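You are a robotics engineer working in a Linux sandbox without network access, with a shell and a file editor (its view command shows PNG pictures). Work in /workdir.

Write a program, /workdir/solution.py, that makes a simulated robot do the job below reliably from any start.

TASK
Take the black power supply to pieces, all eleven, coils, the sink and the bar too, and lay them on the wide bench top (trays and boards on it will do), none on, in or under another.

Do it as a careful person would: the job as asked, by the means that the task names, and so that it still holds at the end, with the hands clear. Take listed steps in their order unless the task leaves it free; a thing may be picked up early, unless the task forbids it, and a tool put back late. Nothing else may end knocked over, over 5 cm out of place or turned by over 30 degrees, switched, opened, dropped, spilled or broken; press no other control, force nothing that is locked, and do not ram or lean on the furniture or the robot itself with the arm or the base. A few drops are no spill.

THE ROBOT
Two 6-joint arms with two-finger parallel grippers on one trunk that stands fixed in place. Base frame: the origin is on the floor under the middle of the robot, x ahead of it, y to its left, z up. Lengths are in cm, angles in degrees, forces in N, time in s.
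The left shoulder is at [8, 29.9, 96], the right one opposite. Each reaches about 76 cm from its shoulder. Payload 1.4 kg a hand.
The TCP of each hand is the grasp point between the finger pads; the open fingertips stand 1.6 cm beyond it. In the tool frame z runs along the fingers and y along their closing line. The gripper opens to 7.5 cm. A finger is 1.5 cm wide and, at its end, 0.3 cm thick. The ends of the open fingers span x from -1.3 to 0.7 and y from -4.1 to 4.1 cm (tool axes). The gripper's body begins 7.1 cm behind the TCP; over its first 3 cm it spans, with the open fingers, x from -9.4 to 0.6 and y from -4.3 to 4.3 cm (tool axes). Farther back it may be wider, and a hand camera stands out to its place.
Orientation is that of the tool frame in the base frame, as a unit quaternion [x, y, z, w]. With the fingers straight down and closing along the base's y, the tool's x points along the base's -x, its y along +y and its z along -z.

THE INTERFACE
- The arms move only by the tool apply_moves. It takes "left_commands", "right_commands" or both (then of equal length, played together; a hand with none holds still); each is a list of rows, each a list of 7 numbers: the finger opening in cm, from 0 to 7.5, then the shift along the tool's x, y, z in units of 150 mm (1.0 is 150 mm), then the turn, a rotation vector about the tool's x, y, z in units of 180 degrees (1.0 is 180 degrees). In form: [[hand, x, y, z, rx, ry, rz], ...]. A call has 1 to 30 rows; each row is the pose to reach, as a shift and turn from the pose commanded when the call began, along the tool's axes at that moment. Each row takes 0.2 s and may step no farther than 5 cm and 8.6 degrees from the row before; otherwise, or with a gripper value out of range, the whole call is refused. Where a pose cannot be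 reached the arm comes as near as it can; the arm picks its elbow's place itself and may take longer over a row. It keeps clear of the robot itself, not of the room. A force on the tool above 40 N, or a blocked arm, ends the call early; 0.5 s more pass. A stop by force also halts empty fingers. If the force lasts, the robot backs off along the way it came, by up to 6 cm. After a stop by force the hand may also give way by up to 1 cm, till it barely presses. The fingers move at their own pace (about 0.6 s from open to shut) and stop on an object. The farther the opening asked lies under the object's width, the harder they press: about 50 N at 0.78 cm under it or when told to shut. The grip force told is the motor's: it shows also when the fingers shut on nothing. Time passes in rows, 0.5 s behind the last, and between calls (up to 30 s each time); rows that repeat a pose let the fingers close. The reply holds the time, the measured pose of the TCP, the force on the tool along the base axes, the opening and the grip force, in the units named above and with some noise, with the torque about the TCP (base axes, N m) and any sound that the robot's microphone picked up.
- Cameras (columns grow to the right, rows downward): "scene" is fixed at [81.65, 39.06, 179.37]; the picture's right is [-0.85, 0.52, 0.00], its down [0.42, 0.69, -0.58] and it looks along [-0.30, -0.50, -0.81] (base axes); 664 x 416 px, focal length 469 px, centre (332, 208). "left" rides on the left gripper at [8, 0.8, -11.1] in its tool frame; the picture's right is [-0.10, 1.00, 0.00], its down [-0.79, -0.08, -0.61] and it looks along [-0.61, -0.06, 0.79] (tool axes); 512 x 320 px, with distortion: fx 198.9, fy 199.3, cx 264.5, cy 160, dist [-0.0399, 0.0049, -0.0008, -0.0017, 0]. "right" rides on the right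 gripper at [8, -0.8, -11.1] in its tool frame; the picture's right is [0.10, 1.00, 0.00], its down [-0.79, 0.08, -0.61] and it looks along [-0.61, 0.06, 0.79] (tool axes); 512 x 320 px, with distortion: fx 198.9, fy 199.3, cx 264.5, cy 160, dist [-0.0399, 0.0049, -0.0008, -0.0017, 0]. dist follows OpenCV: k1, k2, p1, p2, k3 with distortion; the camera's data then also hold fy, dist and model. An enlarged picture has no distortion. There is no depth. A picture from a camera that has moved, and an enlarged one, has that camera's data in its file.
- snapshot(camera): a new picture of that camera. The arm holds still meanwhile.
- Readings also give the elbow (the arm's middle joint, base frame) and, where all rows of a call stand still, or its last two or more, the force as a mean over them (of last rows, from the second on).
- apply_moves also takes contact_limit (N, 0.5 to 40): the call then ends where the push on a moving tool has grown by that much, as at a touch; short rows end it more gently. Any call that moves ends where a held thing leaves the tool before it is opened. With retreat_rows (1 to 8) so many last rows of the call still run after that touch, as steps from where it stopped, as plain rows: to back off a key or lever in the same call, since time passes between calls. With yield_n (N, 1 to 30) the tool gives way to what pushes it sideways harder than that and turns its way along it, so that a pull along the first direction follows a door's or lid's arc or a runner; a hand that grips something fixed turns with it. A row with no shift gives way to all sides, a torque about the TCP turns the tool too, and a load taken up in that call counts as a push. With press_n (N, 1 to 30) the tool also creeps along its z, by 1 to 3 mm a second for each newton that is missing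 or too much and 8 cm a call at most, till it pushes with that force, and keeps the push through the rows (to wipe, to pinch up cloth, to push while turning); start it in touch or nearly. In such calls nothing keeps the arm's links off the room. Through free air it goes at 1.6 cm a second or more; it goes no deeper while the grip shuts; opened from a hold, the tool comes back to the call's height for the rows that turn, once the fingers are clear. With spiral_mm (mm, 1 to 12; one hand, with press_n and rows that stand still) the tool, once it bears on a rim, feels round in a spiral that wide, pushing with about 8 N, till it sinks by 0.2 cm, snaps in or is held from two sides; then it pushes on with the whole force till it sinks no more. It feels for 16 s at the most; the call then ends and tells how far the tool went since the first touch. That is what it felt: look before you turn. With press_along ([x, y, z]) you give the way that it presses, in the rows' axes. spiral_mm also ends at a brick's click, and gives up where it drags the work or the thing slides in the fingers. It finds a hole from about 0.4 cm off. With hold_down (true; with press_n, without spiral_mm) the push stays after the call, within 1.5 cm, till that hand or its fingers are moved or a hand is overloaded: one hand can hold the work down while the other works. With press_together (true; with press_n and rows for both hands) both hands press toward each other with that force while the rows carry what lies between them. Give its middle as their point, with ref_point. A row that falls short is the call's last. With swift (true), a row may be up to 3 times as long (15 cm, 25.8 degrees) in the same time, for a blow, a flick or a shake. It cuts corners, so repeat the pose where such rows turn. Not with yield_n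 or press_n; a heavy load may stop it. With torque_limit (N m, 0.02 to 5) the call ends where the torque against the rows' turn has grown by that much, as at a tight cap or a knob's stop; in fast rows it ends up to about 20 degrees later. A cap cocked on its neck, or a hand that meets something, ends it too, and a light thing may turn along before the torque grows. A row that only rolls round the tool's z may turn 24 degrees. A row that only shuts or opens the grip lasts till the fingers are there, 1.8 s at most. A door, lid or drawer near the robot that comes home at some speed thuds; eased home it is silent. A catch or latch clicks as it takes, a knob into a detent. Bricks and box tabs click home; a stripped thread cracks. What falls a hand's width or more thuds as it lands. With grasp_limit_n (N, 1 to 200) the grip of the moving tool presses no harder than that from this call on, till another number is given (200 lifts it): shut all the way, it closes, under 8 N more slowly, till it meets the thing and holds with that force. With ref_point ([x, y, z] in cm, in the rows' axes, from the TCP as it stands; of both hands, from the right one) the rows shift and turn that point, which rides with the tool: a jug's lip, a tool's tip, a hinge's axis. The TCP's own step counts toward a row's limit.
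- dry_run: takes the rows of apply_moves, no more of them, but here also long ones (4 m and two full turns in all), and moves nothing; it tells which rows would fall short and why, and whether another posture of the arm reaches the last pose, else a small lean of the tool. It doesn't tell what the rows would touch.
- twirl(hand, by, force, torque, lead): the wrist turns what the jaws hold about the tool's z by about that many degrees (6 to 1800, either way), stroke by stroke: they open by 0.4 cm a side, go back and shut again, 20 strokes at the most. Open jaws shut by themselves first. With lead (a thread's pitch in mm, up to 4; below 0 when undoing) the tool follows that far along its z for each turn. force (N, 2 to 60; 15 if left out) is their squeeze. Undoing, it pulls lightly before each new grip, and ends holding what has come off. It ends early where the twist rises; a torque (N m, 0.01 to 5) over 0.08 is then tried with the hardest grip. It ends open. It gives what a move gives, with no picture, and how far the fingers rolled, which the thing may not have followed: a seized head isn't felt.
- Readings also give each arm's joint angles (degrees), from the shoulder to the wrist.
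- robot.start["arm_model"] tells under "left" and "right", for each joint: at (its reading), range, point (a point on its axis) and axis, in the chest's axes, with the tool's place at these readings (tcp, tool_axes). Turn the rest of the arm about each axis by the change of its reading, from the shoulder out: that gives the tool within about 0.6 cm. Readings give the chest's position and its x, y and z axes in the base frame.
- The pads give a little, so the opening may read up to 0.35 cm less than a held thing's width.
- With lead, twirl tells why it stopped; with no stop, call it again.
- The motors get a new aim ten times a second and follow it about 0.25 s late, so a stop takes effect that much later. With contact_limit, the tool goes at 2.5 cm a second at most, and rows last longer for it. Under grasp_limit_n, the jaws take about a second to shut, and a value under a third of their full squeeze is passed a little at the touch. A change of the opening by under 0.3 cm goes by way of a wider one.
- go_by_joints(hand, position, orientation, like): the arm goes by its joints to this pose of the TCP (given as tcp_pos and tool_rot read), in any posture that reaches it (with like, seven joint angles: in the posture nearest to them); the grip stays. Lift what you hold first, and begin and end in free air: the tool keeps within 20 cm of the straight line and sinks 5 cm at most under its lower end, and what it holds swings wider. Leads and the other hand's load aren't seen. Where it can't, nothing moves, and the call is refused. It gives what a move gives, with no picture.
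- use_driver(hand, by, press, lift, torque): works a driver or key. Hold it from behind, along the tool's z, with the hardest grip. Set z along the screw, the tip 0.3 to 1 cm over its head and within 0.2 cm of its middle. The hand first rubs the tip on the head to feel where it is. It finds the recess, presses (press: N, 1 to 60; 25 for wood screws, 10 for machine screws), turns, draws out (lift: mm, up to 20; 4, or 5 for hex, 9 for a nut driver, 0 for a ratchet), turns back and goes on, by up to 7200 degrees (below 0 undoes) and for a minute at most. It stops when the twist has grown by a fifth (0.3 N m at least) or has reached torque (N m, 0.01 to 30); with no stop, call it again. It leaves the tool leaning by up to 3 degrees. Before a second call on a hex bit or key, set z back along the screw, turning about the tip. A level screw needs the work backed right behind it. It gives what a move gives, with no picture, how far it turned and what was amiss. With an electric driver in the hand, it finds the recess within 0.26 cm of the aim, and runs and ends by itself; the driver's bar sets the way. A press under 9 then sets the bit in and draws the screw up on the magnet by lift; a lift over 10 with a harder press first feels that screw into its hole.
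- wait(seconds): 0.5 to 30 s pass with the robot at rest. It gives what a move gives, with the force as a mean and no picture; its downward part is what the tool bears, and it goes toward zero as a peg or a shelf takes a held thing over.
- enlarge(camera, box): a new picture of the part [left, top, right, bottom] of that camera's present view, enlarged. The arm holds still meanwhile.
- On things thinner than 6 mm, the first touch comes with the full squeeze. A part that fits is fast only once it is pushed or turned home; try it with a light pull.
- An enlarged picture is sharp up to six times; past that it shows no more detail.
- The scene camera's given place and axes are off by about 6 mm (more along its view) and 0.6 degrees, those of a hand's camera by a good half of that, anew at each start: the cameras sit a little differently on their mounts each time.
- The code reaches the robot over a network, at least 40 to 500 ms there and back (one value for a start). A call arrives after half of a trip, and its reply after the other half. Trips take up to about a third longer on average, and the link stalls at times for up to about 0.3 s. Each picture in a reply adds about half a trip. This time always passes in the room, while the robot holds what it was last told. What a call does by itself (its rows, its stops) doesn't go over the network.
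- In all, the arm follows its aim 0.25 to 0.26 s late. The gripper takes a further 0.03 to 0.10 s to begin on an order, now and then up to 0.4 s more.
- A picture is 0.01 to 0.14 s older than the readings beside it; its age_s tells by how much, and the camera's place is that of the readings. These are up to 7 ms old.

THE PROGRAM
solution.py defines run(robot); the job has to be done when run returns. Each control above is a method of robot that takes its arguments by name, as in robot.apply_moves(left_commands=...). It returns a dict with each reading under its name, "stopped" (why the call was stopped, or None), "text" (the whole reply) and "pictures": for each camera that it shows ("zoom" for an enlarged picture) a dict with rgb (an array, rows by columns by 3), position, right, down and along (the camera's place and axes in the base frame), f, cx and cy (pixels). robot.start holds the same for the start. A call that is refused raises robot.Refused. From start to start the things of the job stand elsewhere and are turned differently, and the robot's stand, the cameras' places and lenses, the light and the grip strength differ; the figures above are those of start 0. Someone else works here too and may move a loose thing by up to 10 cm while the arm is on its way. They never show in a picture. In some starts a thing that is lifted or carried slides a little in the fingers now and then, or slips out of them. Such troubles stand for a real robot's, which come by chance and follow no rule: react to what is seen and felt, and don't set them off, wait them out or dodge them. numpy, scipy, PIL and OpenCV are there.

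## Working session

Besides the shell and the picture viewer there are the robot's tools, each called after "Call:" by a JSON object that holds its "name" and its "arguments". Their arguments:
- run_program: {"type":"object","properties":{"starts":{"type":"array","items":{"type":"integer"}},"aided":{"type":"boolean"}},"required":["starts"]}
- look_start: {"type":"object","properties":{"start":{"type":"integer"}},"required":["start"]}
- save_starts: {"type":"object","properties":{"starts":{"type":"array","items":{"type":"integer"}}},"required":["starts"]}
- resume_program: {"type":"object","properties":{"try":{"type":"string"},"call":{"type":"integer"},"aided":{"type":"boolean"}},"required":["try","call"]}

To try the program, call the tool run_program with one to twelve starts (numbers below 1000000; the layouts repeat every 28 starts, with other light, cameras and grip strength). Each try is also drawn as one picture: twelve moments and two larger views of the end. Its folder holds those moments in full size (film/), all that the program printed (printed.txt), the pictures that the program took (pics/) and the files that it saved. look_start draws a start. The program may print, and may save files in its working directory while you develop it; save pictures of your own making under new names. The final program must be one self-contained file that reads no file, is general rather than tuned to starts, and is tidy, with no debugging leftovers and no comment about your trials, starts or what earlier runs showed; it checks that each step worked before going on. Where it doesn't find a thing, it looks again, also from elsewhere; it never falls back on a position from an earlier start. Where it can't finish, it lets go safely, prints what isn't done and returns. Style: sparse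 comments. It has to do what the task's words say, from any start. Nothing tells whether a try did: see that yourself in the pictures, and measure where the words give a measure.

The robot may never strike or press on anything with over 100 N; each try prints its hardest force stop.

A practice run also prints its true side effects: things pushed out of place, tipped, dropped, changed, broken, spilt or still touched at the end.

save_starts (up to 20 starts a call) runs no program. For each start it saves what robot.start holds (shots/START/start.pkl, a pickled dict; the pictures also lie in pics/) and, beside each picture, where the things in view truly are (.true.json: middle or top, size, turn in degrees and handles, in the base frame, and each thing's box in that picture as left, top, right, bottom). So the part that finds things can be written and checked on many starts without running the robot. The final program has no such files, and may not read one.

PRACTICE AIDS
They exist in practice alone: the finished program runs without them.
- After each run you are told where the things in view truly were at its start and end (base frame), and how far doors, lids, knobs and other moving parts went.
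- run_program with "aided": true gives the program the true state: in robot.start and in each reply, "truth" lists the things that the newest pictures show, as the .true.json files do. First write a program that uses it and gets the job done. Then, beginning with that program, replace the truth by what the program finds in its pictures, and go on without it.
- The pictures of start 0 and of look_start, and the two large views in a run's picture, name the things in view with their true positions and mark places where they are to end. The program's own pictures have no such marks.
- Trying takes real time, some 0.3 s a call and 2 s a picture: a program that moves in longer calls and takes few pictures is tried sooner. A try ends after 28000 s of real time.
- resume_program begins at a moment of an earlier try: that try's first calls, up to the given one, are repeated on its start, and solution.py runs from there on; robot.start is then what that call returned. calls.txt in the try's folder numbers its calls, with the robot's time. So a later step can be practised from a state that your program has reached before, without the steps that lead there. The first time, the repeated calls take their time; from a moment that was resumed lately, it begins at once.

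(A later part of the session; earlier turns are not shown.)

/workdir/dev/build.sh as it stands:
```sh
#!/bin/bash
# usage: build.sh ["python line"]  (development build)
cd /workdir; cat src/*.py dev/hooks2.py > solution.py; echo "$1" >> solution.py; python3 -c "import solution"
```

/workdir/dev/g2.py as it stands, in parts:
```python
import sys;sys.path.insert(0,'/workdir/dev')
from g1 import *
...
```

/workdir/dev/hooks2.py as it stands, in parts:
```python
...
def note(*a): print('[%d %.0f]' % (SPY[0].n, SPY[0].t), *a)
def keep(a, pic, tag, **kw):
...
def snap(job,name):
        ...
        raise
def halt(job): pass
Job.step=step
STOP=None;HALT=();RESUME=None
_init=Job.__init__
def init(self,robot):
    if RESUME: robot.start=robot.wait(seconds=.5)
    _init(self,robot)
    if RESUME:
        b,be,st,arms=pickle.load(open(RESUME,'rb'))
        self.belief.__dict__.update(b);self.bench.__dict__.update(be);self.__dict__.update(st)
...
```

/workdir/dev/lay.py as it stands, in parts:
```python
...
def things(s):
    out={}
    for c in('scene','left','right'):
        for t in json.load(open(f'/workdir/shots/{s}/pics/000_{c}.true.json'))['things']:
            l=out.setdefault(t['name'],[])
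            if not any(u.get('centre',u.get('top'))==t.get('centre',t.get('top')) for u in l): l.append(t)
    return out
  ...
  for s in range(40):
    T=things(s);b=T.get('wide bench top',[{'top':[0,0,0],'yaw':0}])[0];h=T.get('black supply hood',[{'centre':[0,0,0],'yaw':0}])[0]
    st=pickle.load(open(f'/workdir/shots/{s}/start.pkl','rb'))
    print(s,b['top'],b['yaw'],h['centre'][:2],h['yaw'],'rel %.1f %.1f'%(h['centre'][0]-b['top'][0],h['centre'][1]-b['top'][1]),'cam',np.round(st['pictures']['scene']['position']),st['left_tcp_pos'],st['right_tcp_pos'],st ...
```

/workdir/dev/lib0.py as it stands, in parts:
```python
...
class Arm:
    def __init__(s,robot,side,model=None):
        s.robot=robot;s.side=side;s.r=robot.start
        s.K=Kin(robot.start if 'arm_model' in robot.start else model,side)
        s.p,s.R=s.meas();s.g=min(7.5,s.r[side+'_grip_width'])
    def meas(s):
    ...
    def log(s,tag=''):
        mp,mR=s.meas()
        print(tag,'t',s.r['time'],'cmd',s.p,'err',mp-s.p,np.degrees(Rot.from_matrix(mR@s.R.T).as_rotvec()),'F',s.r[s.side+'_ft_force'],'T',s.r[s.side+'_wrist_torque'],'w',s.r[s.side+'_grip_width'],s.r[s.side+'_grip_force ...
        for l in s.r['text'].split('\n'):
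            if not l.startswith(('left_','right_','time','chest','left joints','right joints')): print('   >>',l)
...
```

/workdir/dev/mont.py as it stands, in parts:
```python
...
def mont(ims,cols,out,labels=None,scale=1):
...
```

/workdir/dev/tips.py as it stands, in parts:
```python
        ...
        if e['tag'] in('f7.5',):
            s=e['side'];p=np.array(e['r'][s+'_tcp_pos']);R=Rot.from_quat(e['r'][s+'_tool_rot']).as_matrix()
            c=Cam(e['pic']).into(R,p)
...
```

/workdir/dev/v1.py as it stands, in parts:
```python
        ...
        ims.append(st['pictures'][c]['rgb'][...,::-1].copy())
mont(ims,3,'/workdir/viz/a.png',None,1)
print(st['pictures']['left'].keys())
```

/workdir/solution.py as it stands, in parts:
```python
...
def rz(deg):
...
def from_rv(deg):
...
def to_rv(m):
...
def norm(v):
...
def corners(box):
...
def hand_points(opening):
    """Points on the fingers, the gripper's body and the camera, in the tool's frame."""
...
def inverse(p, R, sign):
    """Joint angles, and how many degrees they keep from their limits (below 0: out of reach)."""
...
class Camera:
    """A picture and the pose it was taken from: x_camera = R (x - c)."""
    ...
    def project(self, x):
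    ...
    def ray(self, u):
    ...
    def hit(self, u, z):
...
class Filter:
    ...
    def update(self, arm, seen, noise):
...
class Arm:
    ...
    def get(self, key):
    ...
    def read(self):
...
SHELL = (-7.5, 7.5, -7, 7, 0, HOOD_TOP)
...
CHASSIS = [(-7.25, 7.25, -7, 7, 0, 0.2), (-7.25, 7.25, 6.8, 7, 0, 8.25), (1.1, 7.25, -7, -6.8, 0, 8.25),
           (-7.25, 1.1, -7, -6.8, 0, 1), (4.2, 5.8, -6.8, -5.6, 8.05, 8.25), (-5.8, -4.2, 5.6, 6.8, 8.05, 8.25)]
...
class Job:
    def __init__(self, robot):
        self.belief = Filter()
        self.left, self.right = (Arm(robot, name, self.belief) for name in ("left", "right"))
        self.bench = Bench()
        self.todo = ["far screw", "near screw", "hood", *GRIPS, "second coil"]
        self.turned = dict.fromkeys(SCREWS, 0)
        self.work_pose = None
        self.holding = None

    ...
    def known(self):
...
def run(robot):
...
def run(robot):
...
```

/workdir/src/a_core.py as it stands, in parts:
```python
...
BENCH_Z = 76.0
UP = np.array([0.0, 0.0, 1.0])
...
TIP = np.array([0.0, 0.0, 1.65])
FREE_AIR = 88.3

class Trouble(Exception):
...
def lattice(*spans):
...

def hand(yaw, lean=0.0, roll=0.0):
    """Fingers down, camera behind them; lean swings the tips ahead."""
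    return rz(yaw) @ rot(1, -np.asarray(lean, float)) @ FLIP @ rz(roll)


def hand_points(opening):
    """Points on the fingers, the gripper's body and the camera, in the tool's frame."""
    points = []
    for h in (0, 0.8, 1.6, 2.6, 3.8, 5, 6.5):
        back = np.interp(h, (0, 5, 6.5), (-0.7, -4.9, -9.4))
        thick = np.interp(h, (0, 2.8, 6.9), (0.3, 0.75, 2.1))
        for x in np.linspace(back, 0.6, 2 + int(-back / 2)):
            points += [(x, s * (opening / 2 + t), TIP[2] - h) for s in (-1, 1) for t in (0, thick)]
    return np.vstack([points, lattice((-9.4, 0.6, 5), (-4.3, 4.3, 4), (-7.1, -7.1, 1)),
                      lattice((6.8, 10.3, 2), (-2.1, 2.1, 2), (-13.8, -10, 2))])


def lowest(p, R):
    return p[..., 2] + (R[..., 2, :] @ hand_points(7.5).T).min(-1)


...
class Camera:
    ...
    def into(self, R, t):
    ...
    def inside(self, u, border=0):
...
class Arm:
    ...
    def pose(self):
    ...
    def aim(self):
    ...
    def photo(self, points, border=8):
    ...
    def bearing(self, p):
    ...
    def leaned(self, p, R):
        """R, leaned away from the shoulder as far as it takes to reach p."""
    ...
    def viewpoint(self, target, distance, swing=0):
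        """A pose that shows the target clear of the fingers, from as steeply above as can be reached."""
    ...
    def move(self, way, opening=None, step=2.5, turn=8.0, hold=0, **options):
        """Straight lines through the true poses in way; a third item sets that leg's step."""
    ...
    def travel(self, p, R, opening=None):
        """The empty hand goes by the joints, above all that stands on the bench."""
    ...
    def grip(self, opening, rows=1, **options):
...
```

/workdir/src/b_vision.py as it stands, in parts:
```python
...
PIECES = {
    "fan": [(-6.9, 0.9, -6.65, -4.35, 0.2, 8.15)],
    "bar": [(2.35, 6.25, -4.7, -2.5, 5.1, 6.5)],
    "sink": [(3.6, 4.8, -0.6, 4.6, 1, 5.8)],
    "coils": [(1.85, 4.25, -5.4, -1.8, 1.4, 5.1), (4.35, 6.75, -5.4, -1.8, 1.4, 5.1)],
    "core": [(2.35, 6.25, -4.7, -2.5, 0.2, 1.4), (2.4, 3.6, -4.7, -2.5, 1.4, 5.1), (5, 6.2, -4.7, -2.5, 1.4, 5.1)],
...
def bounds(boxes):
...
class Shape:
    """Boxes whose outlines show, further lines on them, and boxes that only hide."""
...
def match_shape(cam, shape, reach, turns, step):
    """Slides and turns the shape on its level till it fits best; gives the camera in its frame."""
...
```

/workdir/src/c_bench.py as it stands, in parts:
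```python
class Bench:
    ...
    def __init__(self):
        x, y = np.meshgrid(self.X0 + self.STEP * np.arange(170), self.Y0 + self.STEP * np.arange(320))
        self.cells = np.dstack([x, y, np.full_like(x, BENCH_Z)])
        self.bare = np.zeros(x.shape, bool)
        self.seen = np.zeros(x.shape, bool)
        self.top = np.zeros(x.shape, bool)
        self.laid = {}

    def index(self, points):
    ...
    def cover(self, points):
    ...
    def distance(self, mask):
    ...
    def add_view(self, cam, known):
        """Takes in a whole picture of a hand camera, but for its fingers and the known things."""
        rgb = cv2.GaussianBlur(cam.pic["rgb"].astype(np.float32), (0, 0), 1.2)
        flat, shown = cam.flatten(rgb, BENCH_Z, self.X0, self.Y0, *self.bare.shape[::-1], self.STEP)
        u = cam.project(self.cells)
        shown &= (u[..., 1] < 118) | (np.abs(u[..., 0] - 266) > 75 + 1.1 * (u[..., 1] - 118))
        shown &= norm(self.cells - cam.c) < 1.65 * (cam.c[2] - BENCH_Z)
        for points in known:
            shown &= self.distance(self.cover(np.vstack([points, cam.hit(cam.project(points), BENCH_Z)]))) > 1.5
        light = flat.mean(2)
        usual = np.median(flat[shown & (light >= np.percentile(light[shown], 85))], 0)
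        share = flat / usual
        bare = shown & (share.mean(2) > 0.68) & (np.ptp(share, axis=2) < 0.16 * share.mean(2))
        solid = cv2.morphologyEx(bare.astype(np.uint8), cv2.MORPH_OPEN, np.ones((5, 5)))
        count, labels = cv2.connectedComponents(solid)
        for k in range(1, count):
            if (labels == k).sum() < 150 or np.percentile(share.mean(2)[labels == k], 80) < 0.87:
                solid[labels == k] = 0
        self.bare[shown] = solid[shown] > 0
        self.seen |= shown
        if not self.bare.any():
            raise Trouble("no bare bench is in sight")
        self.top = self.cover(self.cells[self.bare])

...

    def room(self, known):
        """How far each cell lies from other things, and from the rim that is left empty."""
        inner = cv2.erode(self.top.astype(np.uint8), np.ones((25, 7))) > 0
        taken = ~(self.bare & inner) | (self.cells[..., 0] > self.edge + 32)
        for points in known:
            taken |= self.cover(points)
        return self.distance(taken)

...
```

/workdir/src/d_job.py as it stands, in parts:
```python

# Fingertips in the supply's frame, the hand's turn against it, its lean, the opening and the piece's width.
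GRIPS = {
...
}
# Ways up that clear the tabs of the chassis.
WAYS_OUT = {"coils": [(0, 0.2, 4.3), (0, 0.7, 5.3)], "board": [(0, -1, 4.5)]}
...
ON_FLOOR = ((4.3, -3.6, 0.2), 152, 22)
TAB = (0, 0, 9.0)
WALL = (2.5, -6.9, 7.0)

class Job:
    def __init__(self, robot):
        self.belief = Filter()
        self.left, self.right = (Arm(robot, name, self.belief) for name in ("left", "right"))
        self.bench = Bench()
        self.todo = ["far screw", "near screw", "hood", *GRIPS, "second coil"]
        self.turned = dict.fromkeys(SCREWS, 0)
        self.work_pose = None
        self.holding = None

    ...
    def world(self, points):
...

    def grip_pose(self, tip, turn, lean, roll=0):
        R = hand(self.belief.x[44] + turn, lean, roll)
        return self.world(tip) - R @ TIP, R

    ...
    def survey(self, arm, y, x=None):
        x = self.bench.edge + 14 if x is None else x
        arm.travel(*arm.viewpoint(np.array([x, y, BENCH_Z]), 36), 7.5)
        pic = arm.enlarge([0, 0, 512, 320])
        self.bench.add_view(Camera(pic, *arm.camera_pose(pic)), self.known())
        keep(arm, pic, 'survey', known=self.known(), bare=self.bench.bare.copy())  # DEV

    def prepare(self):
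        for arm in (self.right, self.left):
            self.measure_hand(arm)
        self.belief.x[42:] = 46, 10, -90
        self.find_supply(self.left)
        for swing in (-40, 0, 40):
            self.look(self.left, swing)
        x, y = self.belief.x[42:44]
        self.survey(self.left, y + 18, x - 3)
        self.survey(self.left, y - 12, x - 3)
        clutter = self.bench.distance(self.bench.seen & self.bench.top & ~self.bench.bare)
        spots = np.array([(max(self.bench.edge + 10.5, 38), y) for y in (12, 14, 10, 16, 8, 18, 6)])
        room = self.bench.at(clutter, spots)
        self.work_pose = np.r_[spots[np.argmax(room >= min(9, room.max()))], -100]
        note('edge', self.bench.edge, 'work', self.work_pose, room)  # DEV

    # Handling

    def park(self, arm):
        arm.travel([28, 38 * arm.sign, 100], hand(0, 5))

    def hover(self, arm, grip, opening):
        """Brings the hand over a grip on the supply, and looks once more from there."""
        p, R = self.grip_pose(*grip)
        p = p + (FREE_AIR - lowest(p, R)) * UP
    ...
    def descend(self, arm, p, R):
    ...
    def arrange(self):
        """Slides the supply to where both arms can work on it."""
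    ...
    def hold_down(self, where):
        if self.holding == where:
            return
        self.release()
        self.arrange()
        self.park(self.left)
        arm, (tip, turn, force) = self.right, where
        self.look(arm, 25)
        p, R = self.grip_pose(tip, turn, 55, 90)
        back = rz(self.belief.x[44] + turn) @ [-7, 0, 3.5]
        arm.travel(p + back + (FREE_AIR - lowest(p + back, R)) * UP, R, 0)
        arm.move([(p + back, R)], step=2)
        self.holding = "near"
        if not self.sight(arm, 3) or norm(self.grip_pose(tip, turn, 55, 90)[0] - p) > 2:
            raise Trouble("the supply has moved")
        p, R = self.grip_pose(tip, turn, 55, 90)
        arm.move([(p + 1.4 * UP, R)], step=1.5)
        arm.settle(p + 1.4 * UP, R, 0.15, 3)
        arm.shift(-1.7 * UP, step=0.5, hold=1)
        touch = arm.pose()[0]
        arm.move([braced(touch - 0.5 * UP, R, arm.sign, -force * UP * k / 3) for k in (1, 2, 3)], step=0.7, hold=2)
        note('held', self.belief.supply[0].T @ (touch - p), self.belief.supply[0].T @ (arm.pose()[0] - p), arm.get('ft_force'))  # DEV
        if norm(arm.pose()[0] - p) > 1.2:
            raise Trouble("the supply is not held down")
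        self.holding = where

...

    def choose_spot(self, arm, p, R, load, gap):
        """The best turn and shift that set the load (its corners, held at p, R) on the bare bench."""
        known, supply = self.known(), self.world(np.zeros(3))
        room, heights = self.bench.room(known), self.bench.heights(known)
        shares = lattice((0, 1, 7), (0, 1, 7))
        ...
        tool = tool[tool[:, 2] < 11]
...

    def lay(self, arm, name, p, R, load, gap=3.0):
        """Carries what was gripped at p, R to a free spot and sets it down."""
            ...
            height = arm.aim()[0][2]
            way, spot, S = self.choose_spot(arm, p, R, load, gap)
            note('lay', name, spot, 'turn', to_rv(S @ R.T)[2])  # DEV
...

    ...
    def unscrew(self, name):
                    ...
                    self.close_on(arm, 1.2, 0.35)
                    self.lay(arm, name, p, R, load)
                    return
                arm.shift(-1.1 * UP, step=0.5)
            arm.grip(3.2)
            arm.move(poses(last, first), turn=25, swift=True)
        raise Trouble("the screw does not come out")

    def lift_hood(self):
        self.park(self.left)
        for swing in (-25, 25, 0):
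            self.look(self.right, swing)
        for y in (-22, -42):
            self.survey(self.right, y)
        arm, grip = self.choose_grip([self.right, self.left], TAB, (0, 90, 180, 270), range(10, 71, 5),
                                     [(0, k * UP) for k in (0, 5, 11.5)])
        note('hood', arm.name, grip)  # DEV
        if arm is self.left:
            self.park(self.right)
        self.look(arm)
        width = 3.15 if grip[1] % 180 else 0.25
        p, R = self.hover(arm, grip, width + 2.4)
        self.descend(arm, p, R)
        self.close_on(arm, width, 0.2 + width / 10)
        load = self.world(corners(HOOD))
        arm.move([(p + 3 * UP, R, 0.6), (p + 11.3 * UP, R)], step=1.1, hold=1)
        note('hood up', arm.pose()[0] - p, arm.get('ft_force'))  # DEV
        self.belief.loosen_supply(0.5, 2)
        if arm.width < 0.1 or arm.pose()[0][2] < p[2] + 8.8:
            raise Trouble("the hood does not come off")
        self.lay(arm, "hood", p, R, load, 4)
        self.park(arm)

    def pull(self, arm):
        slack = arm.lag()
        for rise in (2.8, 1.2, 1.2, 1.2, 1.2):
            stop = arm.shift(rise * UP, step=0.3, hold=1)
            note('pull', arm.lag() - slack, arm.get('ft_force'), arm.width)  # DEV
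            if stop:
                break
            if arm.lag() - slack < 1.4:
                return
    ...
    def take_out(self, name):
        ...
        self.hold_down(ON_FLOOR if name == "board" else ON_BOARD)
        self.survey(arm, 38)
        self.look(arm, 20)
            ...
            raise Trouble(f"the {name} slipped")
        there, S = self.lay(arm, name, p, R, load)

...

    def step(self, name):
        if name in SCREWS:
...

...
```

```bash
cd /workdir; cat > dev/fake.py <<'E'
import sys,time;sys.path.insert(0,'/workdir');sys.path.insert(0,'/workdir/dev')
import solution as S,numpy as np,cv2,pickle,io,contextlib
from solution import *
from lay import things
from mont import mont
from scipy.spatial.distance import cdist
CL=[(7.5,12.5,24,46,0,1.7),(13,28,4,20,0,8.5),(6.5,22,-13,-5,0,1.5),(8,13,-35,-20,0,4),(7,20,-60,-38,0,2.6),(8,30,50,67,0,2),(22,40,-60,20,0,10),(6,10,-2,2,0,.01)]
def bd(points,boxes):
    b=np.reshape(boxes,(-1,3,2));d=np.abs(points[...,None,:]-b.mean(2))-np.ptp(b,axis=2)/2
    return (norm(np.maximum(d,0))+np.minimum(d.max(-1),0)).min()
class Fake:
    class Refused(Exception): pass
    def __init__(s,n):
        T=things(n);st=pickle.load(open(f'/workdir/shots/{n}/start.pkl','rb'))
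        s.b=np.array({3:[50,-12],10:[50,-7]}.get(n) or T['wide bench top'][0]['top'][:2]);h=T['black supply hood'][0];s.sup=np.r_[h['centre'][:2],h['yaw']]
        s.P={a:[np.array(st[a+'_tcp_pos']),Rotation.from_quat(st[a+'_tool_rot']).as_matrix(),7.5] for a in('left','right')}
        s.t=0;s.obj={'left':0,'right':0};s.start=s.reply();s.worst={};s.job=None
    def reply(s):
        r=dict(time=s.t,text='',stopped=None)
        for a,(p,R,w) in s.P.items(): r.update({a+'_tcp_pos':p,a+'_tool_rot':Rotation.from_matrix(R).as_quat(),a+'_grip_width':w,a+'_ft_force':[0,0,0]})
        return r
    def low(s,k,v):
        if v<s.worst.get(k,(9e9,))[0]: s.worst[k]=(round(float(v),1),s.job.todo[0] if s.job.todo else 'end',S.SPY[0].n)
    def apply_moves(s,swift=False,contact_limit=None,**kw):
        (k,rows),=kw.items();a=k[:-9];p0,R0,_=s.P[a];p,R=p0,R0;m=3 if swift else 1;sg=1 if a=='left' else -1;J=s.job
        assert len(rows)<=30
        o='left' if a=='right' else 'right';op=s.P[o][0]+hand_points(s.P[o][2])@s.P[o][1].T
        for r in rows:
            q=p0+R0@r[1:4]*15;Q=R0@from_rv(np.array(r[4:])*180)
            assert norm(q-p)<=5*m and norm(to_rv(R.T@Q))<=8.6*m,(norm(q-p),norm(to_rv(R.T@Q)))
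            s.t+=max(.2,norm(q-p)/2.5 if contact_limit else 0);p,R=q,Q
            s.low('margin',inverse(p,R,sg)[1]);pts=p+hand_points(max(r[0],s.obj[a]))@R.T
            s.low('hands',cdist(pts,op).min())
            loc=(pts-np.r_[s.sup[:2],76])@rz(s.sup[2])
            if r[0]>0: s.low('supply',bd(loc,[SHELL] if J.closed and not s.obj[a] else CHASSIS[1:]) if not(J.todo and J.todo[0]=='hood' and len(J.bench.laid)>2) else 9)
            s.low('clutter',bd(pts-np.r_[s.b,76],CL))
            for n,c in J.bench.laid.items():
                if J.todo and n!=J.todo[0] and not(J.todo[0]=='second coil' and 'coil' in n):
                    ax=np.array([c[2]-c[0],c[4]-c[0],c[1]-c[0]]);L=norm(ax);s.low('laid',bd((pts-c[0])@(ax/L[:,None]).T,[(0,L[0],0,L[1],0,L[2])]))
        if rows[0][0]>0: s.obj[a]=0
        s.P[a]=[p,R,max(rows[0][0],s.obj[a])];s.t+=.8
        return s.reply()
    def enlarge(s,camera,box):
        A=getattr(s.job,camera);p,R,_=s.P[camera];ax=A.cam_axes@R.T;s.t+=.4
        pic=dict(position=p+R@A.cam_at,right=ax[0],down=ax[1],along=ax[2],f=199,cx=264.5,cy=160,rgb=np.full((320,512,3),120,np.uint8));c=Camera(pic)
        yy,xx=np.mgrid[:320,:512];h=c.hit(np.dstack([xx,yy]),76)-np.r_[s.b,76]
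        pic['rgb'][(abs(h[...,0]-10)<32.5)&(abs(h[...,1])<70)&(c.ray(np.dstack([xx,yy]))[...,2]<0)]=220
        for pts in [corners(b)+np.r_[s.b,76] for b in CL]+[corners(SHELL)@rz(s.sup[2]).T+np.r_[s.sup[:2],76]]+list(s.job.bench.laid.values()):
            if ((pts-c.c)@c.R[2]).min()>2: cv2.fillConvexPoly(pic['rgb'],cv2.convexHull(c.project(pts).astype(np.int32)),(50,50,50))
        return dict(pictures=dict(zoom=pic))
F=[None]
def sight(J,arm,reach=4,turn=8): J.belief.x[42:]=F[0].sup;F[0].t+=.7;return True
Job.sight=sight;S.measure_tips=lambda a,p:a.tip_seen;S.snap=lambda *a:0;S.keep=lambda *a,**k:0
_c=Job.close_on
def close_on(J,arm,width,slack=.45): F[0].obj[arm.name]=width;_c(J,arm,width,slack)
Job.close_on=close_on
_l=Job.let_go
def let_go(J,arm): F[0].sup=J.belief.x[42:].copy();_l(J,arm)
Job.let_go=let_go
_i=Job.__init__
def init(J,r): _i(J,r);F[0].job=J
Job.__init__=init
S.braced=lambda p,R,s,f:(p,R)
if hasattr(Job,'locate'): exec(open('/workdir/dev/fake_extra.py').read())
ims=[];import os;os.chdir('/tmp')
for n in map(int,sys.argv[1:]):
    F[0]=f=Fake(n);t0=time.time();o=io.StringIO()
    with contextlib.redirect_stdout(o): S.run(f)
    open(f'/tmp/fake{n}.txt','w').write(o.getvalue())
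    J=f.job;print(n,f.b,'t %d cpu %d'%(f.t,time.time()-t0),J.todo,f.worst,[l[:150] for l in o.getvalue().split('\n') if 'TROUBLE' in l or 'Error' in l][:2])
    B=J.bench;im=np.dstack([B.bare*150+B.seen*60]*3).astype(np.uint8);im=cv2.resize(im,None,fx=2,fy=2,interpolation=0)
    for c in J.known(): cv2.fillConvexPoly(im,cv2.convexHull(((c[:,:2]-[B.X0,B.Y0])*4).astype(np.int32)),(0,0,255))
    ims.append(np.ascontiguousarray(im.transpose(1,0,2)[::-1,::-1][40:300]))
mont(ims,2,'/workdir/viz/a.png',sys.argv[1:],1)
E
python3 dev/fake.py 22 4 0 21
```

```text
22 [ 65. -12.] t 850 cpu 19 ['board', 'second coil'] {'margin': (1.1, 'far screw', 16), 'hands': (2.5, 'coils', 147), 'supply': (0.1, 'hood', 90), 'clutter': (10.6, 'core', 164), 'laid': (1.1, 'bar', 128)} ["[188 396] TROUBLE there is no room on the bench ['step:1114', 'take_out:1103', 'lay:974', 'choose_spot:967'] w 3.3 0.0", "[215 458] TROUBLE there is no room on the bench ['step:1114', 'take_out:1103', 'lay:974', 'choose_spot:967'] w 3.3 0.0"]
4 [ 45. -12.] t 834 cpu 19 ['board', 'second coil'] {'margin': (4.9, 'hood', 85), 'hands': (2.5, 'coils', 139), 'supply': (0.3, 'hood', 82), 'clutter': (7.8, 'board', 158), 'laid': (1.4, 'bar', 120)} ["[180 390] TROUBLE there is no room on the bench ['step:1114', 'take_out:1103', 'lay:974', 'choose_spot:967'] w 3.3 0.0", "[207 451] TROUBLE there is no room on the bench ['step:1114', 'take_out:1103', 'lay:974', 'choose_spot:967'] w 3.3 0.0"]
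0 [55. -7.] t 853 cpu 21 ['board', 'second coil'] {'margin': (0.7, 'far screw', 24), 'hands': (2.5, 'coils', 142), 'supply': (0.3, 'hood', 86), 'clutter': (9.1, 'fan', 100), 'laid': (1.8, 'near screw', 73)} ["[183 402] TROUBLE there is no room on the bench ['step:1114', 'take_out:1103', 'lay:974', 'choose_spot:967'] w 3.3 0.0", "[210 465] TROUBLE there is no room on the bench ['step:1114', 'take_out:1103', 'lay:974', 'choose_spot:967'] w 3.3 0.0"]
21 [60. -7.] t 849 cpu 19 ['board', 'second coil'] {'margin': (2.7, 'far screw', 24), 'hands': (2.5, 'coils', 146), 'supply': (0.1, 'hood', 90), 'clutter': (7.6, 'far screw', 52), 'laid': (1.7, 'core', 163)} ["[187 398] TROUBLE there is no room on the bench ['step:1114', 'take_out:1103', 'lay:974', 'choose_spot:967'] w 3.3 0.0", "[214 461] TROUBLE there is no room on the bench ['step:1114', 'take_out:1103', 'lay:974', 'choose_spot:967'] w 3.3 0.0"]
```

View /workdir/viz/a.png

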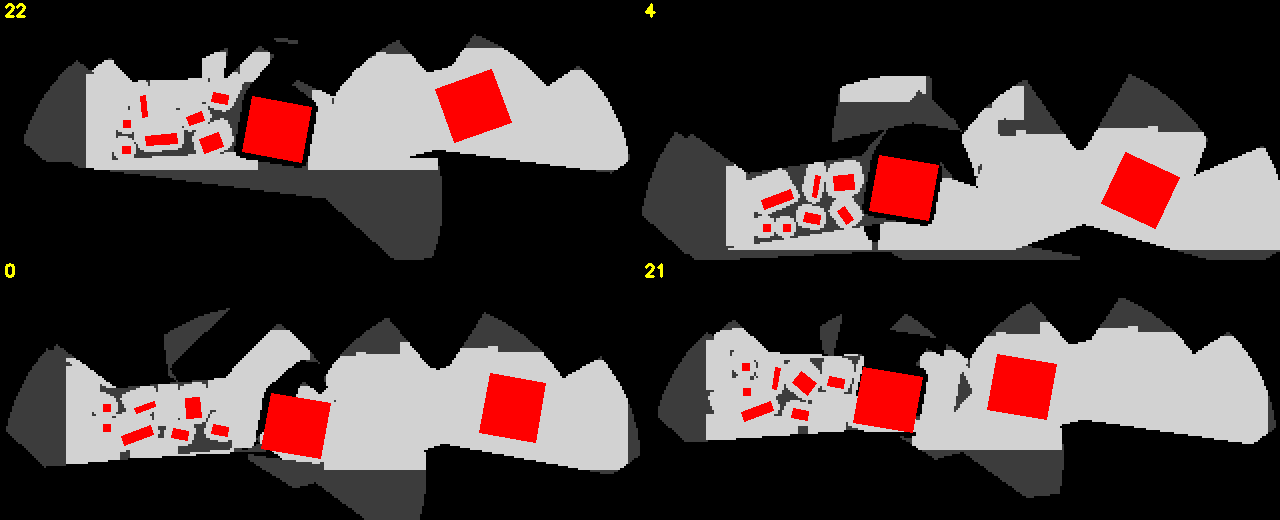

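```bash
cd /workdir; wc -l src/*; head -60 /tmp/fake22.txt | cut -c1-140
```

```text
  413 src/a_core.py
  212 src/b_vision.py
   72 src/c_bench.py
  456 src/d_job.py
 1153 total
[12 22] edge 42.5 work [  53.   10. -100.] [8.3  6.3  9.49 4.3  9.8  2.5  9.59]
[12 22] ===== far screw [  52.6   10.7 -100. ]
[13 24] strokes 35 -71.08936237232258 38.91063762767742
[48 78] rise 880.0 1.0999999999999517
[50 81] lay far screw [47.   48.   78.34] turn 0.0
[51 86] down [ 0.  -0.  -0.3] [0. 0. 0.] 1.2
[53 90] ===== near screw [  52.6   10.7 -100. ]
[54 93] strokes 15 -140.29125116410813 79.70874883589187
[73 131] rise 880.0 1.0999999999999943
[75 134] lay near screw [54.   48.   78.46] turn 0.0
[76 141] down [-0.  -0.  -0.3] [0. 0. 0.] 1.2
[78 144] ===== hood [  52.6   10.7 -100. ]
[86 161] hood right ((0, 0, 9.0), 180, 60)
[92 176] hood up [ 0.   0.  11.3] [0. 0. 0.]
[92 176] lay hood [ 58.   -37.    85.53] turn -149.99999999999997
[94 185] down [ 0.  -0.  -0.3] [0. 0. 0.] 0.25
[97 190] ===== fan [  52.6   10.7 -100. ]
[105 211] held [-0.   0.  -0.3] [-0.   0.  -0.8] [0. 0. 0.]
[113 227] pull 0.0 [0. 0. 0.] 2.4
[114 230] lay fan [50.   40.   83.69] turn 14.999999999999998
[115 235] down [ 0.  -0.  -0.3] [0. 0. 0.] 2.4
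[117 238] ===== bar [  52.6   10.7 -100. ]
[125 254] pull 0.0 [0. 0. 0.] 3.8
[126 255] lay bar [55.   31.   78.05] turn 29.999999999999996
[127 260] down [ 0.  -0.  -0.3] [0. 0. 0.] 3.8
[129 263] ===== sink [  52.6   10.7 -100. ]
[137 278] pull 0.0 [0. 0. 0.] 1.15
[138 281] lay sink [58.   44.   80.95] turn 15.000000000000002
[139 287] down [ 0.  -0.  -0.3] [0. 0. 0.] 1.15
[141 290] ===== coils [  52.6   10.7 -100. ]
[149 305] pull 0.0 [0. 0. 0.] 4.7
[150 307] lay coils [49.   27.   79.45] turn 30.000000000000004
[151 313] down [ 0.  -0.  -0.3] [0. 0. 0.] 4.7
[153 316] ===== core [  52.6   10.7 -100. ]
[161 331] pull 0.0 [0. 0. 0.] 3.7
[162 333] lay core [60.   25.   80.85] turn 0.0
[163 338] down [ 0.  -0.  -0.3] [0. 0. 0.] 3.7
[165 341] ===== board [  52.6   10.7 -100. ]
[176 370] held [-0.   0.  -0.3] [-0.   0.  -0.8] [0. 0. 0.]
[184 385] pull 0.0 [0. 0. 0.] 3.3
[188 396] TROUBLE there is no room on the bench ['step:1114', 'take_out:1103', 'lay:974', 'choose_spot:967'] w 3.3 0.0
board: there is no room on the bench
[195 411] ===== board [  52.6   10.7 -100. ]
[203 432] held [-0.   0.  -0.3] [-0.   0.  -0.8] [0. 0. 0.]
[211 448] pull 0.0 [0. 0. 0.] 3.3
[215 458] TROUBLE there is no room on the bench ['step:1114', 'take_out:1103', 'lay:974', 'choose_spot:967'] w 3.3 0.0
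board: there is no room on the bench
[222 473] ===== board [  52.6   10.7 -100. ]
[230 495] held [-0.   0.  -0.3] [-0.   0.  -0.8] [0. 0. 0.]
[238 510] pull 0.0 [0. 0. 0.] 3.3
[242 521] TROUBLE there is no room on the bench ['step:1114', 'take_out:1103', 'lay:974', 'choose_spot:967'] w 3.3 0.0
board: there is no room on the bench
[249 536] ===== board [  52.6   10.7 -100. ]
[257 557] held [-0.   0.  -0.3] [-0.   0.  -0.8] [0. 0. 0.]
[265 573] pull 0.0 [0. 0. 0.] 3.3
[269 583] TROUBLE there is no room on the bench ['step:1114', 'take_out:1103', 'lay:974', 'choose_spot:967'] w 3.3 0.0
board: there is no room on the bench
[276 598] ===== board [  52.6   10.7 -100. ]
[284 620] held [-0.   0.  -0.3] [-0.   0.  -0.8] [0. 0. 0.]
[292 635] pull 0.0 [0. 0. 0.] 3.3
```

```bash
cd /workdir; python3 - <<'E'
import re
def sub(f,a,b,n=1):
    s=open(f).read();assert s.count(a)>=1,(f,a);open(f,'w').write(s.replace(a,b) if n==0 else s.replace(a,b,n))
def between(f,a,b,new):
    s=open(f).read();i=s.index(a);j=s.index(b,i);open(f,'w').write(s[:i]+new+s[j:])
open('dev/ed.py','w').write('''def sub(f,a,b,n=1):
    f='/workdir/src/'+f;s=open(f).read();assert s.count(a)>=1,(f,a);open(f,'w').write(s.replace(a,b) if n==0 else s.replace(a,b,n))
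def between(f,a,b,new):
    f='/workdir/src/'+f;s=open(f).read();i=s.index(a);j=s.index(b,i) if b else len(s);open(f,'w').write(s[:i]+new+s[j:])
A,B,C,D='a_core.py','b_vision.py','c_bench.py','d_job.py'
''')
import sys;sys.path.insert(0,'dev')
from ed import *
sub(A,'FREE_AIR =','PAD = np.array([0.0, 0.0, 1.0])\nFREE_AIR =')
sub(A,'''def hand(yaw''','''def box_axes(box):
    """The edge directions and lengths of a box given by its corners."""
    edges = box[[2, 4, 1]] - box[0]
    return edges / norm(edges)[:, None], norm(edges)


def clearance(points, boxes):
    least = points[..., 2].min(-1) - BENCH_Z
    for box in boxes:
        axes, size = box_axes(box)
        d = np.abs((points - box.mean(0)) @ axes.T) - size / 2
        least = np.minimum(least, (norm(np.maximum(d, 0)) + np.minimum(d.max(-1), 0)).min(-1))
    return least


def hand(yaw''')
between(A,'def hand_points','def lowest','''def hand_points(opening, step=1.3):
    """Points on the fingers, the gripper's body and the camera, in the tool's frame."""
    points = []
    for h in np.arange(0, 6.6, step / 1.6):
        back = np.interp(h, (0, 5, 6.5), (-0.7, -4.9, -9.4))
        thick = np.interp(h, (0, 2.8, 6.9), (0.3, 0.75, 2.1))
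        for x in np.linspace(back, 0.6, 2 + int(-back / step / 1.5)):
            points += [(x, s * (opening / 2 + t), TIP[2] - h) for s in (-1, 1) for t in (0, thick)]
    return np.vstack([points, lattice((-9.4, 0.6, 6), (-4.3, 4.3, 5), (-7.1, -7.1, 1)),
                      lattice((6.8, 10.3, 3), (-2.1, 2.1, 3), (-13.8, -10, 2))])


OPEN_HAND = hand_points(7.5, 4)


''')
sub(A,'hand_points(7.5).T','OPEN_HAND.T')
between(C,'        solid = cv2.morph','    def room','''        bare = np.where(shown, bare, self.bare).astype(np.uint8)
        count, labels = cv2.connectedComponents(cv2.morphologyEx(bare, cv2.MORPH_OPEN, np.ones((5, 5))))
        sure = self.bare & ~shown | shown & (share.mean(2) > 0.9)
        bench = np.bincount(labels[sure], minlength=count) > 200
        bench[0] = False
        self.bare[shown] = bench[labels[shown]]
        self.seen |= shown
        if not self.bare.any():
            raise Trouble("no bare bench is in sight")
        self.top = self.cover(self.cells[self.bare])
        rows = np.nonzero(self.bare.any(1))[0]
        first = self.bare[rows].argmax(1)
        shows = self.seen[rows, first - 1] & self.seen[rows, first - 5] & (first < self.top[rows].argmax(1) + 3)
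        if shows.sum() > 25:
            self.edge = np.median(self.cells[0, first[shows], 0])

''')
sub(C,'        self.laid = {}\n','        self.edge = None\n        self.laid = {}\n')
sub(C,'np.ones((25, 7))','np.ones((27, 9))')
between(D,'# Fingertips in','# Ways up','''# The finger pads' place in the supply's frame, the hand's turn against it, its lean, its opening, the piece's width.
GRIPS = {
    "fan": ((-3.1, -5.5, 6.9), 0, 15, 4.2, 2.4),
    "bar": ((4.3, -3.6, 6.2), 90, 20, 5.2, 3.8),
    "sink": ((4.2, 2.0, 5.0), 90, 20, 2.5, 1.15),
    "coils": ((4.3, -3.5, 3.9), 90, 20, 6.0, 4.7),
    "core": ((4.3, -3.6, 4.1), 90, 20, 5.2, 3.7),
    "board": ((0, 2.0, 3.1), 90, 22, 4.8, 3.3),
}
''')
sub(D,'TAB = (0, 0, 9.0)\nWALL = (2.5, -6.9, 7.0)','TAB = (0, 0, 9.6)\nWALL = (2.5, -6.9, 7.6)')
sub(D,'''"hood", *GRIPS, "second coil"]''','''"hood", "fan", "bar", "sink", "coils", "second coil", "core", "board"]''')
sub(D,'''    def grip_pose(self, tip, turn, lean, roll=0):
        R = hand(self.belief.x[44] + turn, lean, roll)
        return self.world(tip) - R @ TIP, R''','''    def grip_pose(self, point, turn, lean, roll=0, part=PAD):
        R = hand(self.belief.x[44] + turn, lean, roll)
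        return self.world(point) - R @ part, R''')
sub(D,'self.grip_pose(tip, turn, 55, 90)','self.grip_pose(tip, turn, 55, 90, TIP)',0)
sub(D,'''self.bench.edge + 14 if x is None else x
        arm.travel(*arm.viewpoint(np.array([x, y, BENCH_Z]), 36), 7.5)''','''self.bench.edge + 15 if x is None else x
        arm.travel(*arm.viewpoint(np.array([x, y, BENCH_Z]), 43), 7.5)''')
between(D,'''        self.survey(self.left, y + 18''','''    # Handling''','''        self.survey(self.left, y + 18, x - 4)
        for back in (12, 20, 28):
            if self.bench.edge is None:
                self.survey(self.left, y + 18, x - back)
        if self.bench.edge is None:
            raise Trouble("the bench's edge is not to be seen")
        x = max(self.bench.edge + 10.3, 38)
        y = max(30 - np.sqrt(max(50.3 ** 2 - (x - 6) ** 2, 200)), 2)
        self.survey(self.left, y - 5, x)
        clutter = self.bench.distance(self.bench.seen & ~self.bench.bare & (self.bench.cells[..., 0] > x - 6))
        spots = np.array([(x, y + k) for k in (0, 3, -3, 6, 9, 12)])
        room = self.bench.at(clutter, spots)
        spot = spots[np.argmax(room >= min(8, room.max()))]
        self.work_pose = np.r_[spot, self.left.bearing(spot) - 80]
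        note('edge', self.bench.edge, 'work', self.work_pose, room)  # DEV

''')
between(D,'    def choose_spot','    def lay(','''    def rank_spots(self, arm, p, R, load, width, known, gap, near=False):
        """Turns and places that would set the load (its corners, gripped at p, R) on bare bench, the best first."""
        room, heights = self.bench.room(known), self.bench.heights(self.known())
        body = load[0] + lattice((0, 1, 7), (0, 1, 7)) @ [load[2] - load[0], load[4] - load[0]]
        body = np.vstack([body, load]) - p
        tool = hand_points(width + 1.6, 2) @ R.T
        tool = tool[tool[:, 2] < 11]
        spots = self.bench.cells[::2, ::2][room[::2, ::2] > 1] + (p[2] - load[:, 2].min()) * UP
        if self.holding or "board" in self.todo[1:]:
            spots = spots[(spots[:, 1] - self.work_pose[1]) * arm.sign > (6 if arm is self.left else 30)]
        options = []
        for turn in range(-150, 151, 10):
            outline = body @ rz(turn).T
            gaps = self.bench.at(room, spots[:, None] + outline).min(1)
            at, gaps = spots[gaps > 1.2], gaps[gaps > 1.2]
            points = at[:, None] + tool @ rz(turn).T
            clear = (points[..., 2] > self.bench.at(heights, points)).all(1)
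            at, gaps = at[clear], gaps[clear]
            if len(at):
                margins = arm.margin(at + 2 * UP, np.tile(rz(turn) @ R, (len(at), 1, 1)))
                aside = arm.sign * (at[:, 1:2] + outline[:, 1] - self.work_pose[1])
                packing = -np.abs(aside).max(1) if near else np.minimum(aside.min(1), 46)
                twist = np.abs(turn - arm.bearing(at) + arm.bearing(p))
                merit = 3 * np.minimum(gaps, gap) + 0.25 * packing + 0.1 * np.minimum(margins, 12) - twist / 120
                options += [(m, turn, spot) for m, spot in zip(merit[margins > 2], at[margins > 2])]
        return [o[1:] for o in sorted(options, key=lambda o: -o[0])]

    def kept_free(self):
        """A place for the board, the last and the largest piece from inside."""
        if "board" in self.todo[1:]:
            p, R = self.grip_pose(*GRIPS["board"][:3])
            load = self.world(corners(bounds(PIECES["board"])))
            for turn, spot in self.rank_spots(self.left, p, R, load, 3.3, self.known(), 2.5, True)[:1]:
                return [spot + (load - p) @ rz(turn).T]
        return []

    def choose_spot(self, arm, name, p, R, load, gap):
        start, now = arm.aim()
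        for kept in (self.kept_free() if arm is self.left else [], []):
            spots = self.rank_spots(arm, p, R, load, arm.width, self.known() + kept, gap, name in ("board", "coils"))
            for turn, spot in spots[:600:6]:
                rest = turn - to_rv(now @ R.T)[2]
                way = [(start + t * (spot - start) * [1, 1, 0], rz(turn - (1 - t) * rest) @ R)
                       for t in np.linspace(0, 1, 7)[1:]]
                way = [(q, arm.leaned(q, S)) for q, S in way]
                if min(arm.margin(q, S) for q, S in way) > 0:
                    return way, spot, rz(turn) @ R
        raise Trouble("there is no room on the bench")

''')
sub(D,'self.choose_spot(arm, p, R, load, gap)','self.choose_spot(arm, name, p, R, load, gap)')
sub(D,'load, gap=3.0)','load, gap=2.8)')
sub(D,'''        self.arrange()
        lean, first''','''        self.arrange()
        self.survey(arm, self.work_pose[1] + 28)
        lean, first''')
sub(D,'self.survey(arm, 38)','self.survey(arm, self.work_pose[1] + 28)')
between(D,'        there, S = self.lay(arm, name, p, R, load)','    def step','''        self.lay(arm, name, p, R, load)

    def locate(self, arm, box, shape, reach, turns, step=0.2):
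        """Where the shape, expected in the box, is seen from where the hand is."""
        cam = arm.photo(box, 10 + 8 * reach)
        axes, middle = box_axes(box)[0], np.r_[box.mean(0)[:2], box[:, 2].min()]
        R = rz(np.degrees(np.arctan2(axes[0, 1], axes[0, 0])))
        score, seen = match_shape(cam.into(R, middle), shape, reach, turns, step)
        R = cam.R.T @ seen.R
        found = (corners(bounds(shape.boxes)) - seen.c) @ R.T + cam.c
        note('locate %.2f' % score, found.mean(0) - box.mean(0), to_rv(R)[2]); keep(arm, cam.pic, 'locate', seen=(seen.R, seen.c), shape=shape.__dict__)  # DEV
        return score, found

    def plan_pick(self, box, obstacles):
        """The arm, the grip and the width by which a loose box is best taken."""
        axes, size = box_axes(box)
        point = np.r_[box.mean(0)[:2], max(box[:, 2].max() - 1.0, box[:, 2].min() + 1.15)]
        best = (-np.inf,)
        for k in (0, 1):
            if size[k] < 6:
                tool = hand_points(size[k] + 1.4, 0.6)
                yaw = np.degrees(np.arctan2(axes[k, 1], axes[k, 0]))
                for turn, lean in lattice((-90, 90, 2), (0, 40, 5)):
                    R = hand(yaw + turn, lean)
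                    p = point - R @ PAD
                    room = clearance(p + tool @ R.T + np.arange(0, 8, 0.5)[:, None, None] * UP, obstacles).min()
                    margin = min(self.left.margin(p + up * UP, R) for up in (0, 3))
                    merit = 10 * min(room, 0.6) + 0.2 * min(margin, 12) - abs(lean - 15) / 30
                    if margin > 0 and room > 0.05 and merit > best[0]:
                        best = merit, p, R, size[k]
        if len(best) == 1:
            raise Trouble("the piece cannot be got at")
        return best[1:]

    def part_coils(self):
        arm, pair = self.left, self.bench.laid["coils"]
        shape = Shape(np.array(PIECES["coils"]) - [4.3, 4.3, -3.6, -3.6, 1.4, 1.4],
                      [e for x in (-1.25, 1.25) for e in outline(x - 0.62, x + 0.62, -1.15, 1.15, 3.7)])
        pair = pair - (pair[:, 2].min() - BENCH_Z) * UP
        side = None
        for _ in range(2):
            score, pair = self.locate(arm, pair, shape, 2, range(-12, 13, 4))
            if score < 0.3:
                raise Trouble("the coils are not where they were put")
            half = (pair[2] - pair[0]) / 2
            halves = [pair - np.outer([0, 0, 1, 1] * 2, half), pair + np.outer([1, 1, 0, 0] * 2, half)]
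            others = [box for n, box in self.bench.laid.items() if n != "coils"] + self.known()[:1]
            for k in (0, 1) if side is None else (side,):
                try:
                    p, R, width = self.plan_pick(halves[k], others + [halves[1 - k]])
                    break
                except Trouble:
                    if k == 1 or side is not None:
                        raise
            if side is None:
                top = p + (FREE_AIR - lowest(p, R)) * UP
                arm.travel(top, arm.leaned(top, R), width + 1.4)
                arm.move([(p + 4 * UP, arm.leaned(p + 4 * UP, R))])
            side = k
        self.descend(arm, p, R)
        self.close_on(arm, width)
        p, R = arm.pose()
        self.bench.laid["coils"] = halves[1 - side]
        top = p + 9.5 * UP
        arm.move([(p + 3 * UP, R, 0.8), (top, arm.leaned(top, R))], step=1.5)
        self.lay(arm, "second coil", p, R, halves[side])

''')
open('dev/fake_extra.py','w').write('''
Job.locate=lambda J,arm,box,*a,**k:(.6,box)
''')
E
dev/build.sh; python3 dev/fake.py 22 4 0 21 25 24
```

```text
22 [ 65. -12.] t 437 cpu 19 [] {'margin': (1.1, 'far screw', 18), 'hands': (2.5, 'coils', 151), 'supply': (0.2, 'far screw', 23), 'clutter': (8.8, 'bar', 132), 'laid': (1.0, 'bar', 132)} []
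4 [ 45. -12.] t 442 cpu 21 [] {'margin': (-0.4, 'far screw', 26), 'hands': (2.5, 'coils', 142), 'supply': (0.3, 'near screw', 54), 'clutter': (8.5, 'sink', 135), 'laid': (1.7, 'bar', 123)} []
0 [55. -7.] t 455 cpu 23 [] {'margin': (0.6, 'far screw', 28), 'hands': (2.5, 'coils', 153), 'supply': (0.2, 'far screw', 29), 'clutter': (6.9, 'core', 179), 'laid': (1.0, 'bar', 132)} []
21 [60. -7.] t 458 cpu 23 [] {'margin': (-0.0, 'far screw', 28), 'hands': (2.5, 'coils', 160), 'supply': (0.2, 'far screw', 33), 'clutter': (8.1, 'second coil', 174), 'laid': (1.7, 'bar', 141)} []
25 [ 60. -17.] t 452 cpu 20 [] {'margin': (-0.0, 'far screw', 26), 'hands': (2.5, 'coils', 159), 'supply': (0.2, 'far screw', 31), 'clutter': (5.5, 'coils', 164), 'laid': (1.0, 'second coil', 171)} []
24 [ 55. -17.] t 444 cpu 22 [] {'margin': (0.6, 'far screw', 26), 'hands': (2.5, 'coils', 150), 'supply': (0.2, 'far screw', 27), 'clutter': (3.8, 'second coil', 164), 'laid': (0.6, 'bar', 131)} []
```

View /workdir/viz/a.png

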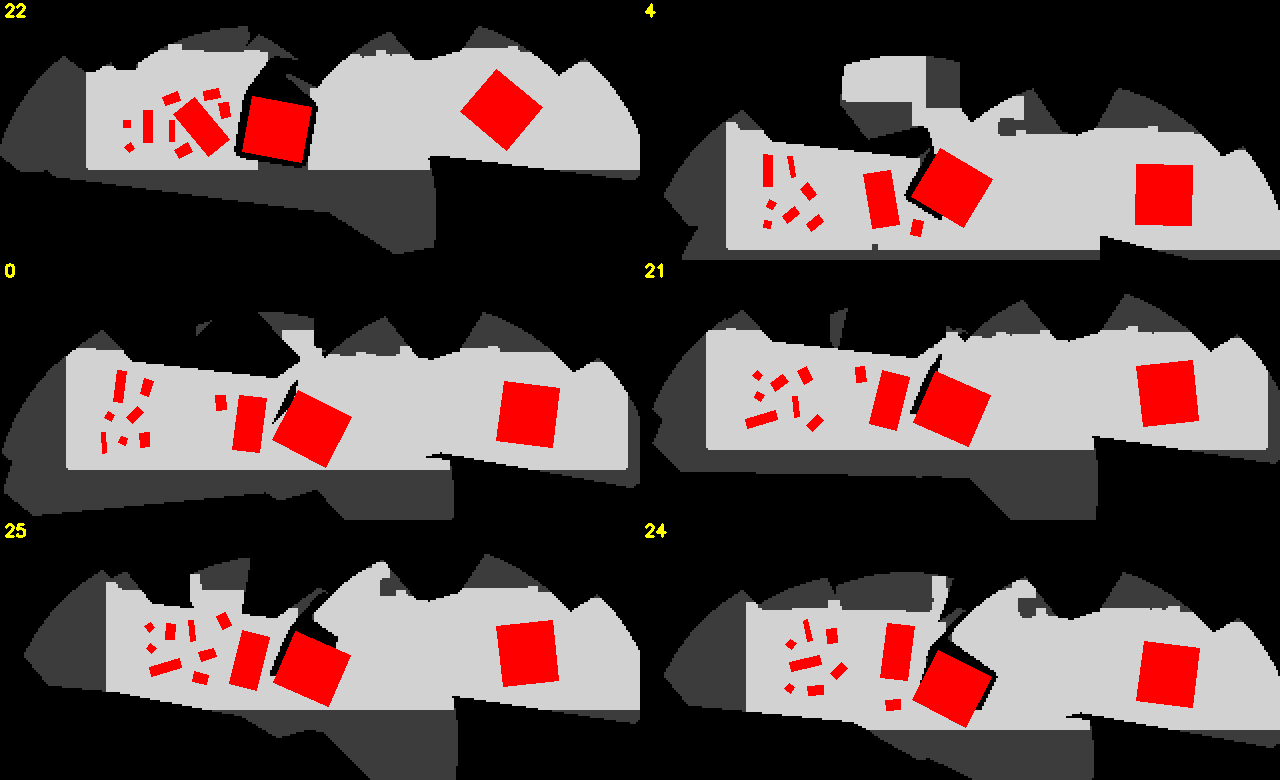

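```bash
cd /workdir; python3 - <<'E'
s=open('dev/hooks2.py').read()
s=s.replace("def halt(job): pass","""def halt(job):
    try:
        a=job.left if job.todo[0]!='hood' else job.right;here=a.pose()[0]*[1,1,0]+77*UP
        a.grip(a.width+1.5)
        for t in [job.world(3*UP)]+([here] if norm((here-job.world(3*UP))[:2])>8 else []):
            for sw in(-35,0,35):
                a.travel(*a.viewpoint(t,29,sw),7.5);keep(a,a.photo(t+corners((-11,11,-11,11,-2,5)),5).pic,'stray',todo=list(job.todo))
        snap(job,'')
    except Exception as e: print('halt',e)""")
open('dev/hooks2.py','w').write(s)
E
dev/build.sh "HALT=('slipped',)"
```

```text
(no output)
```

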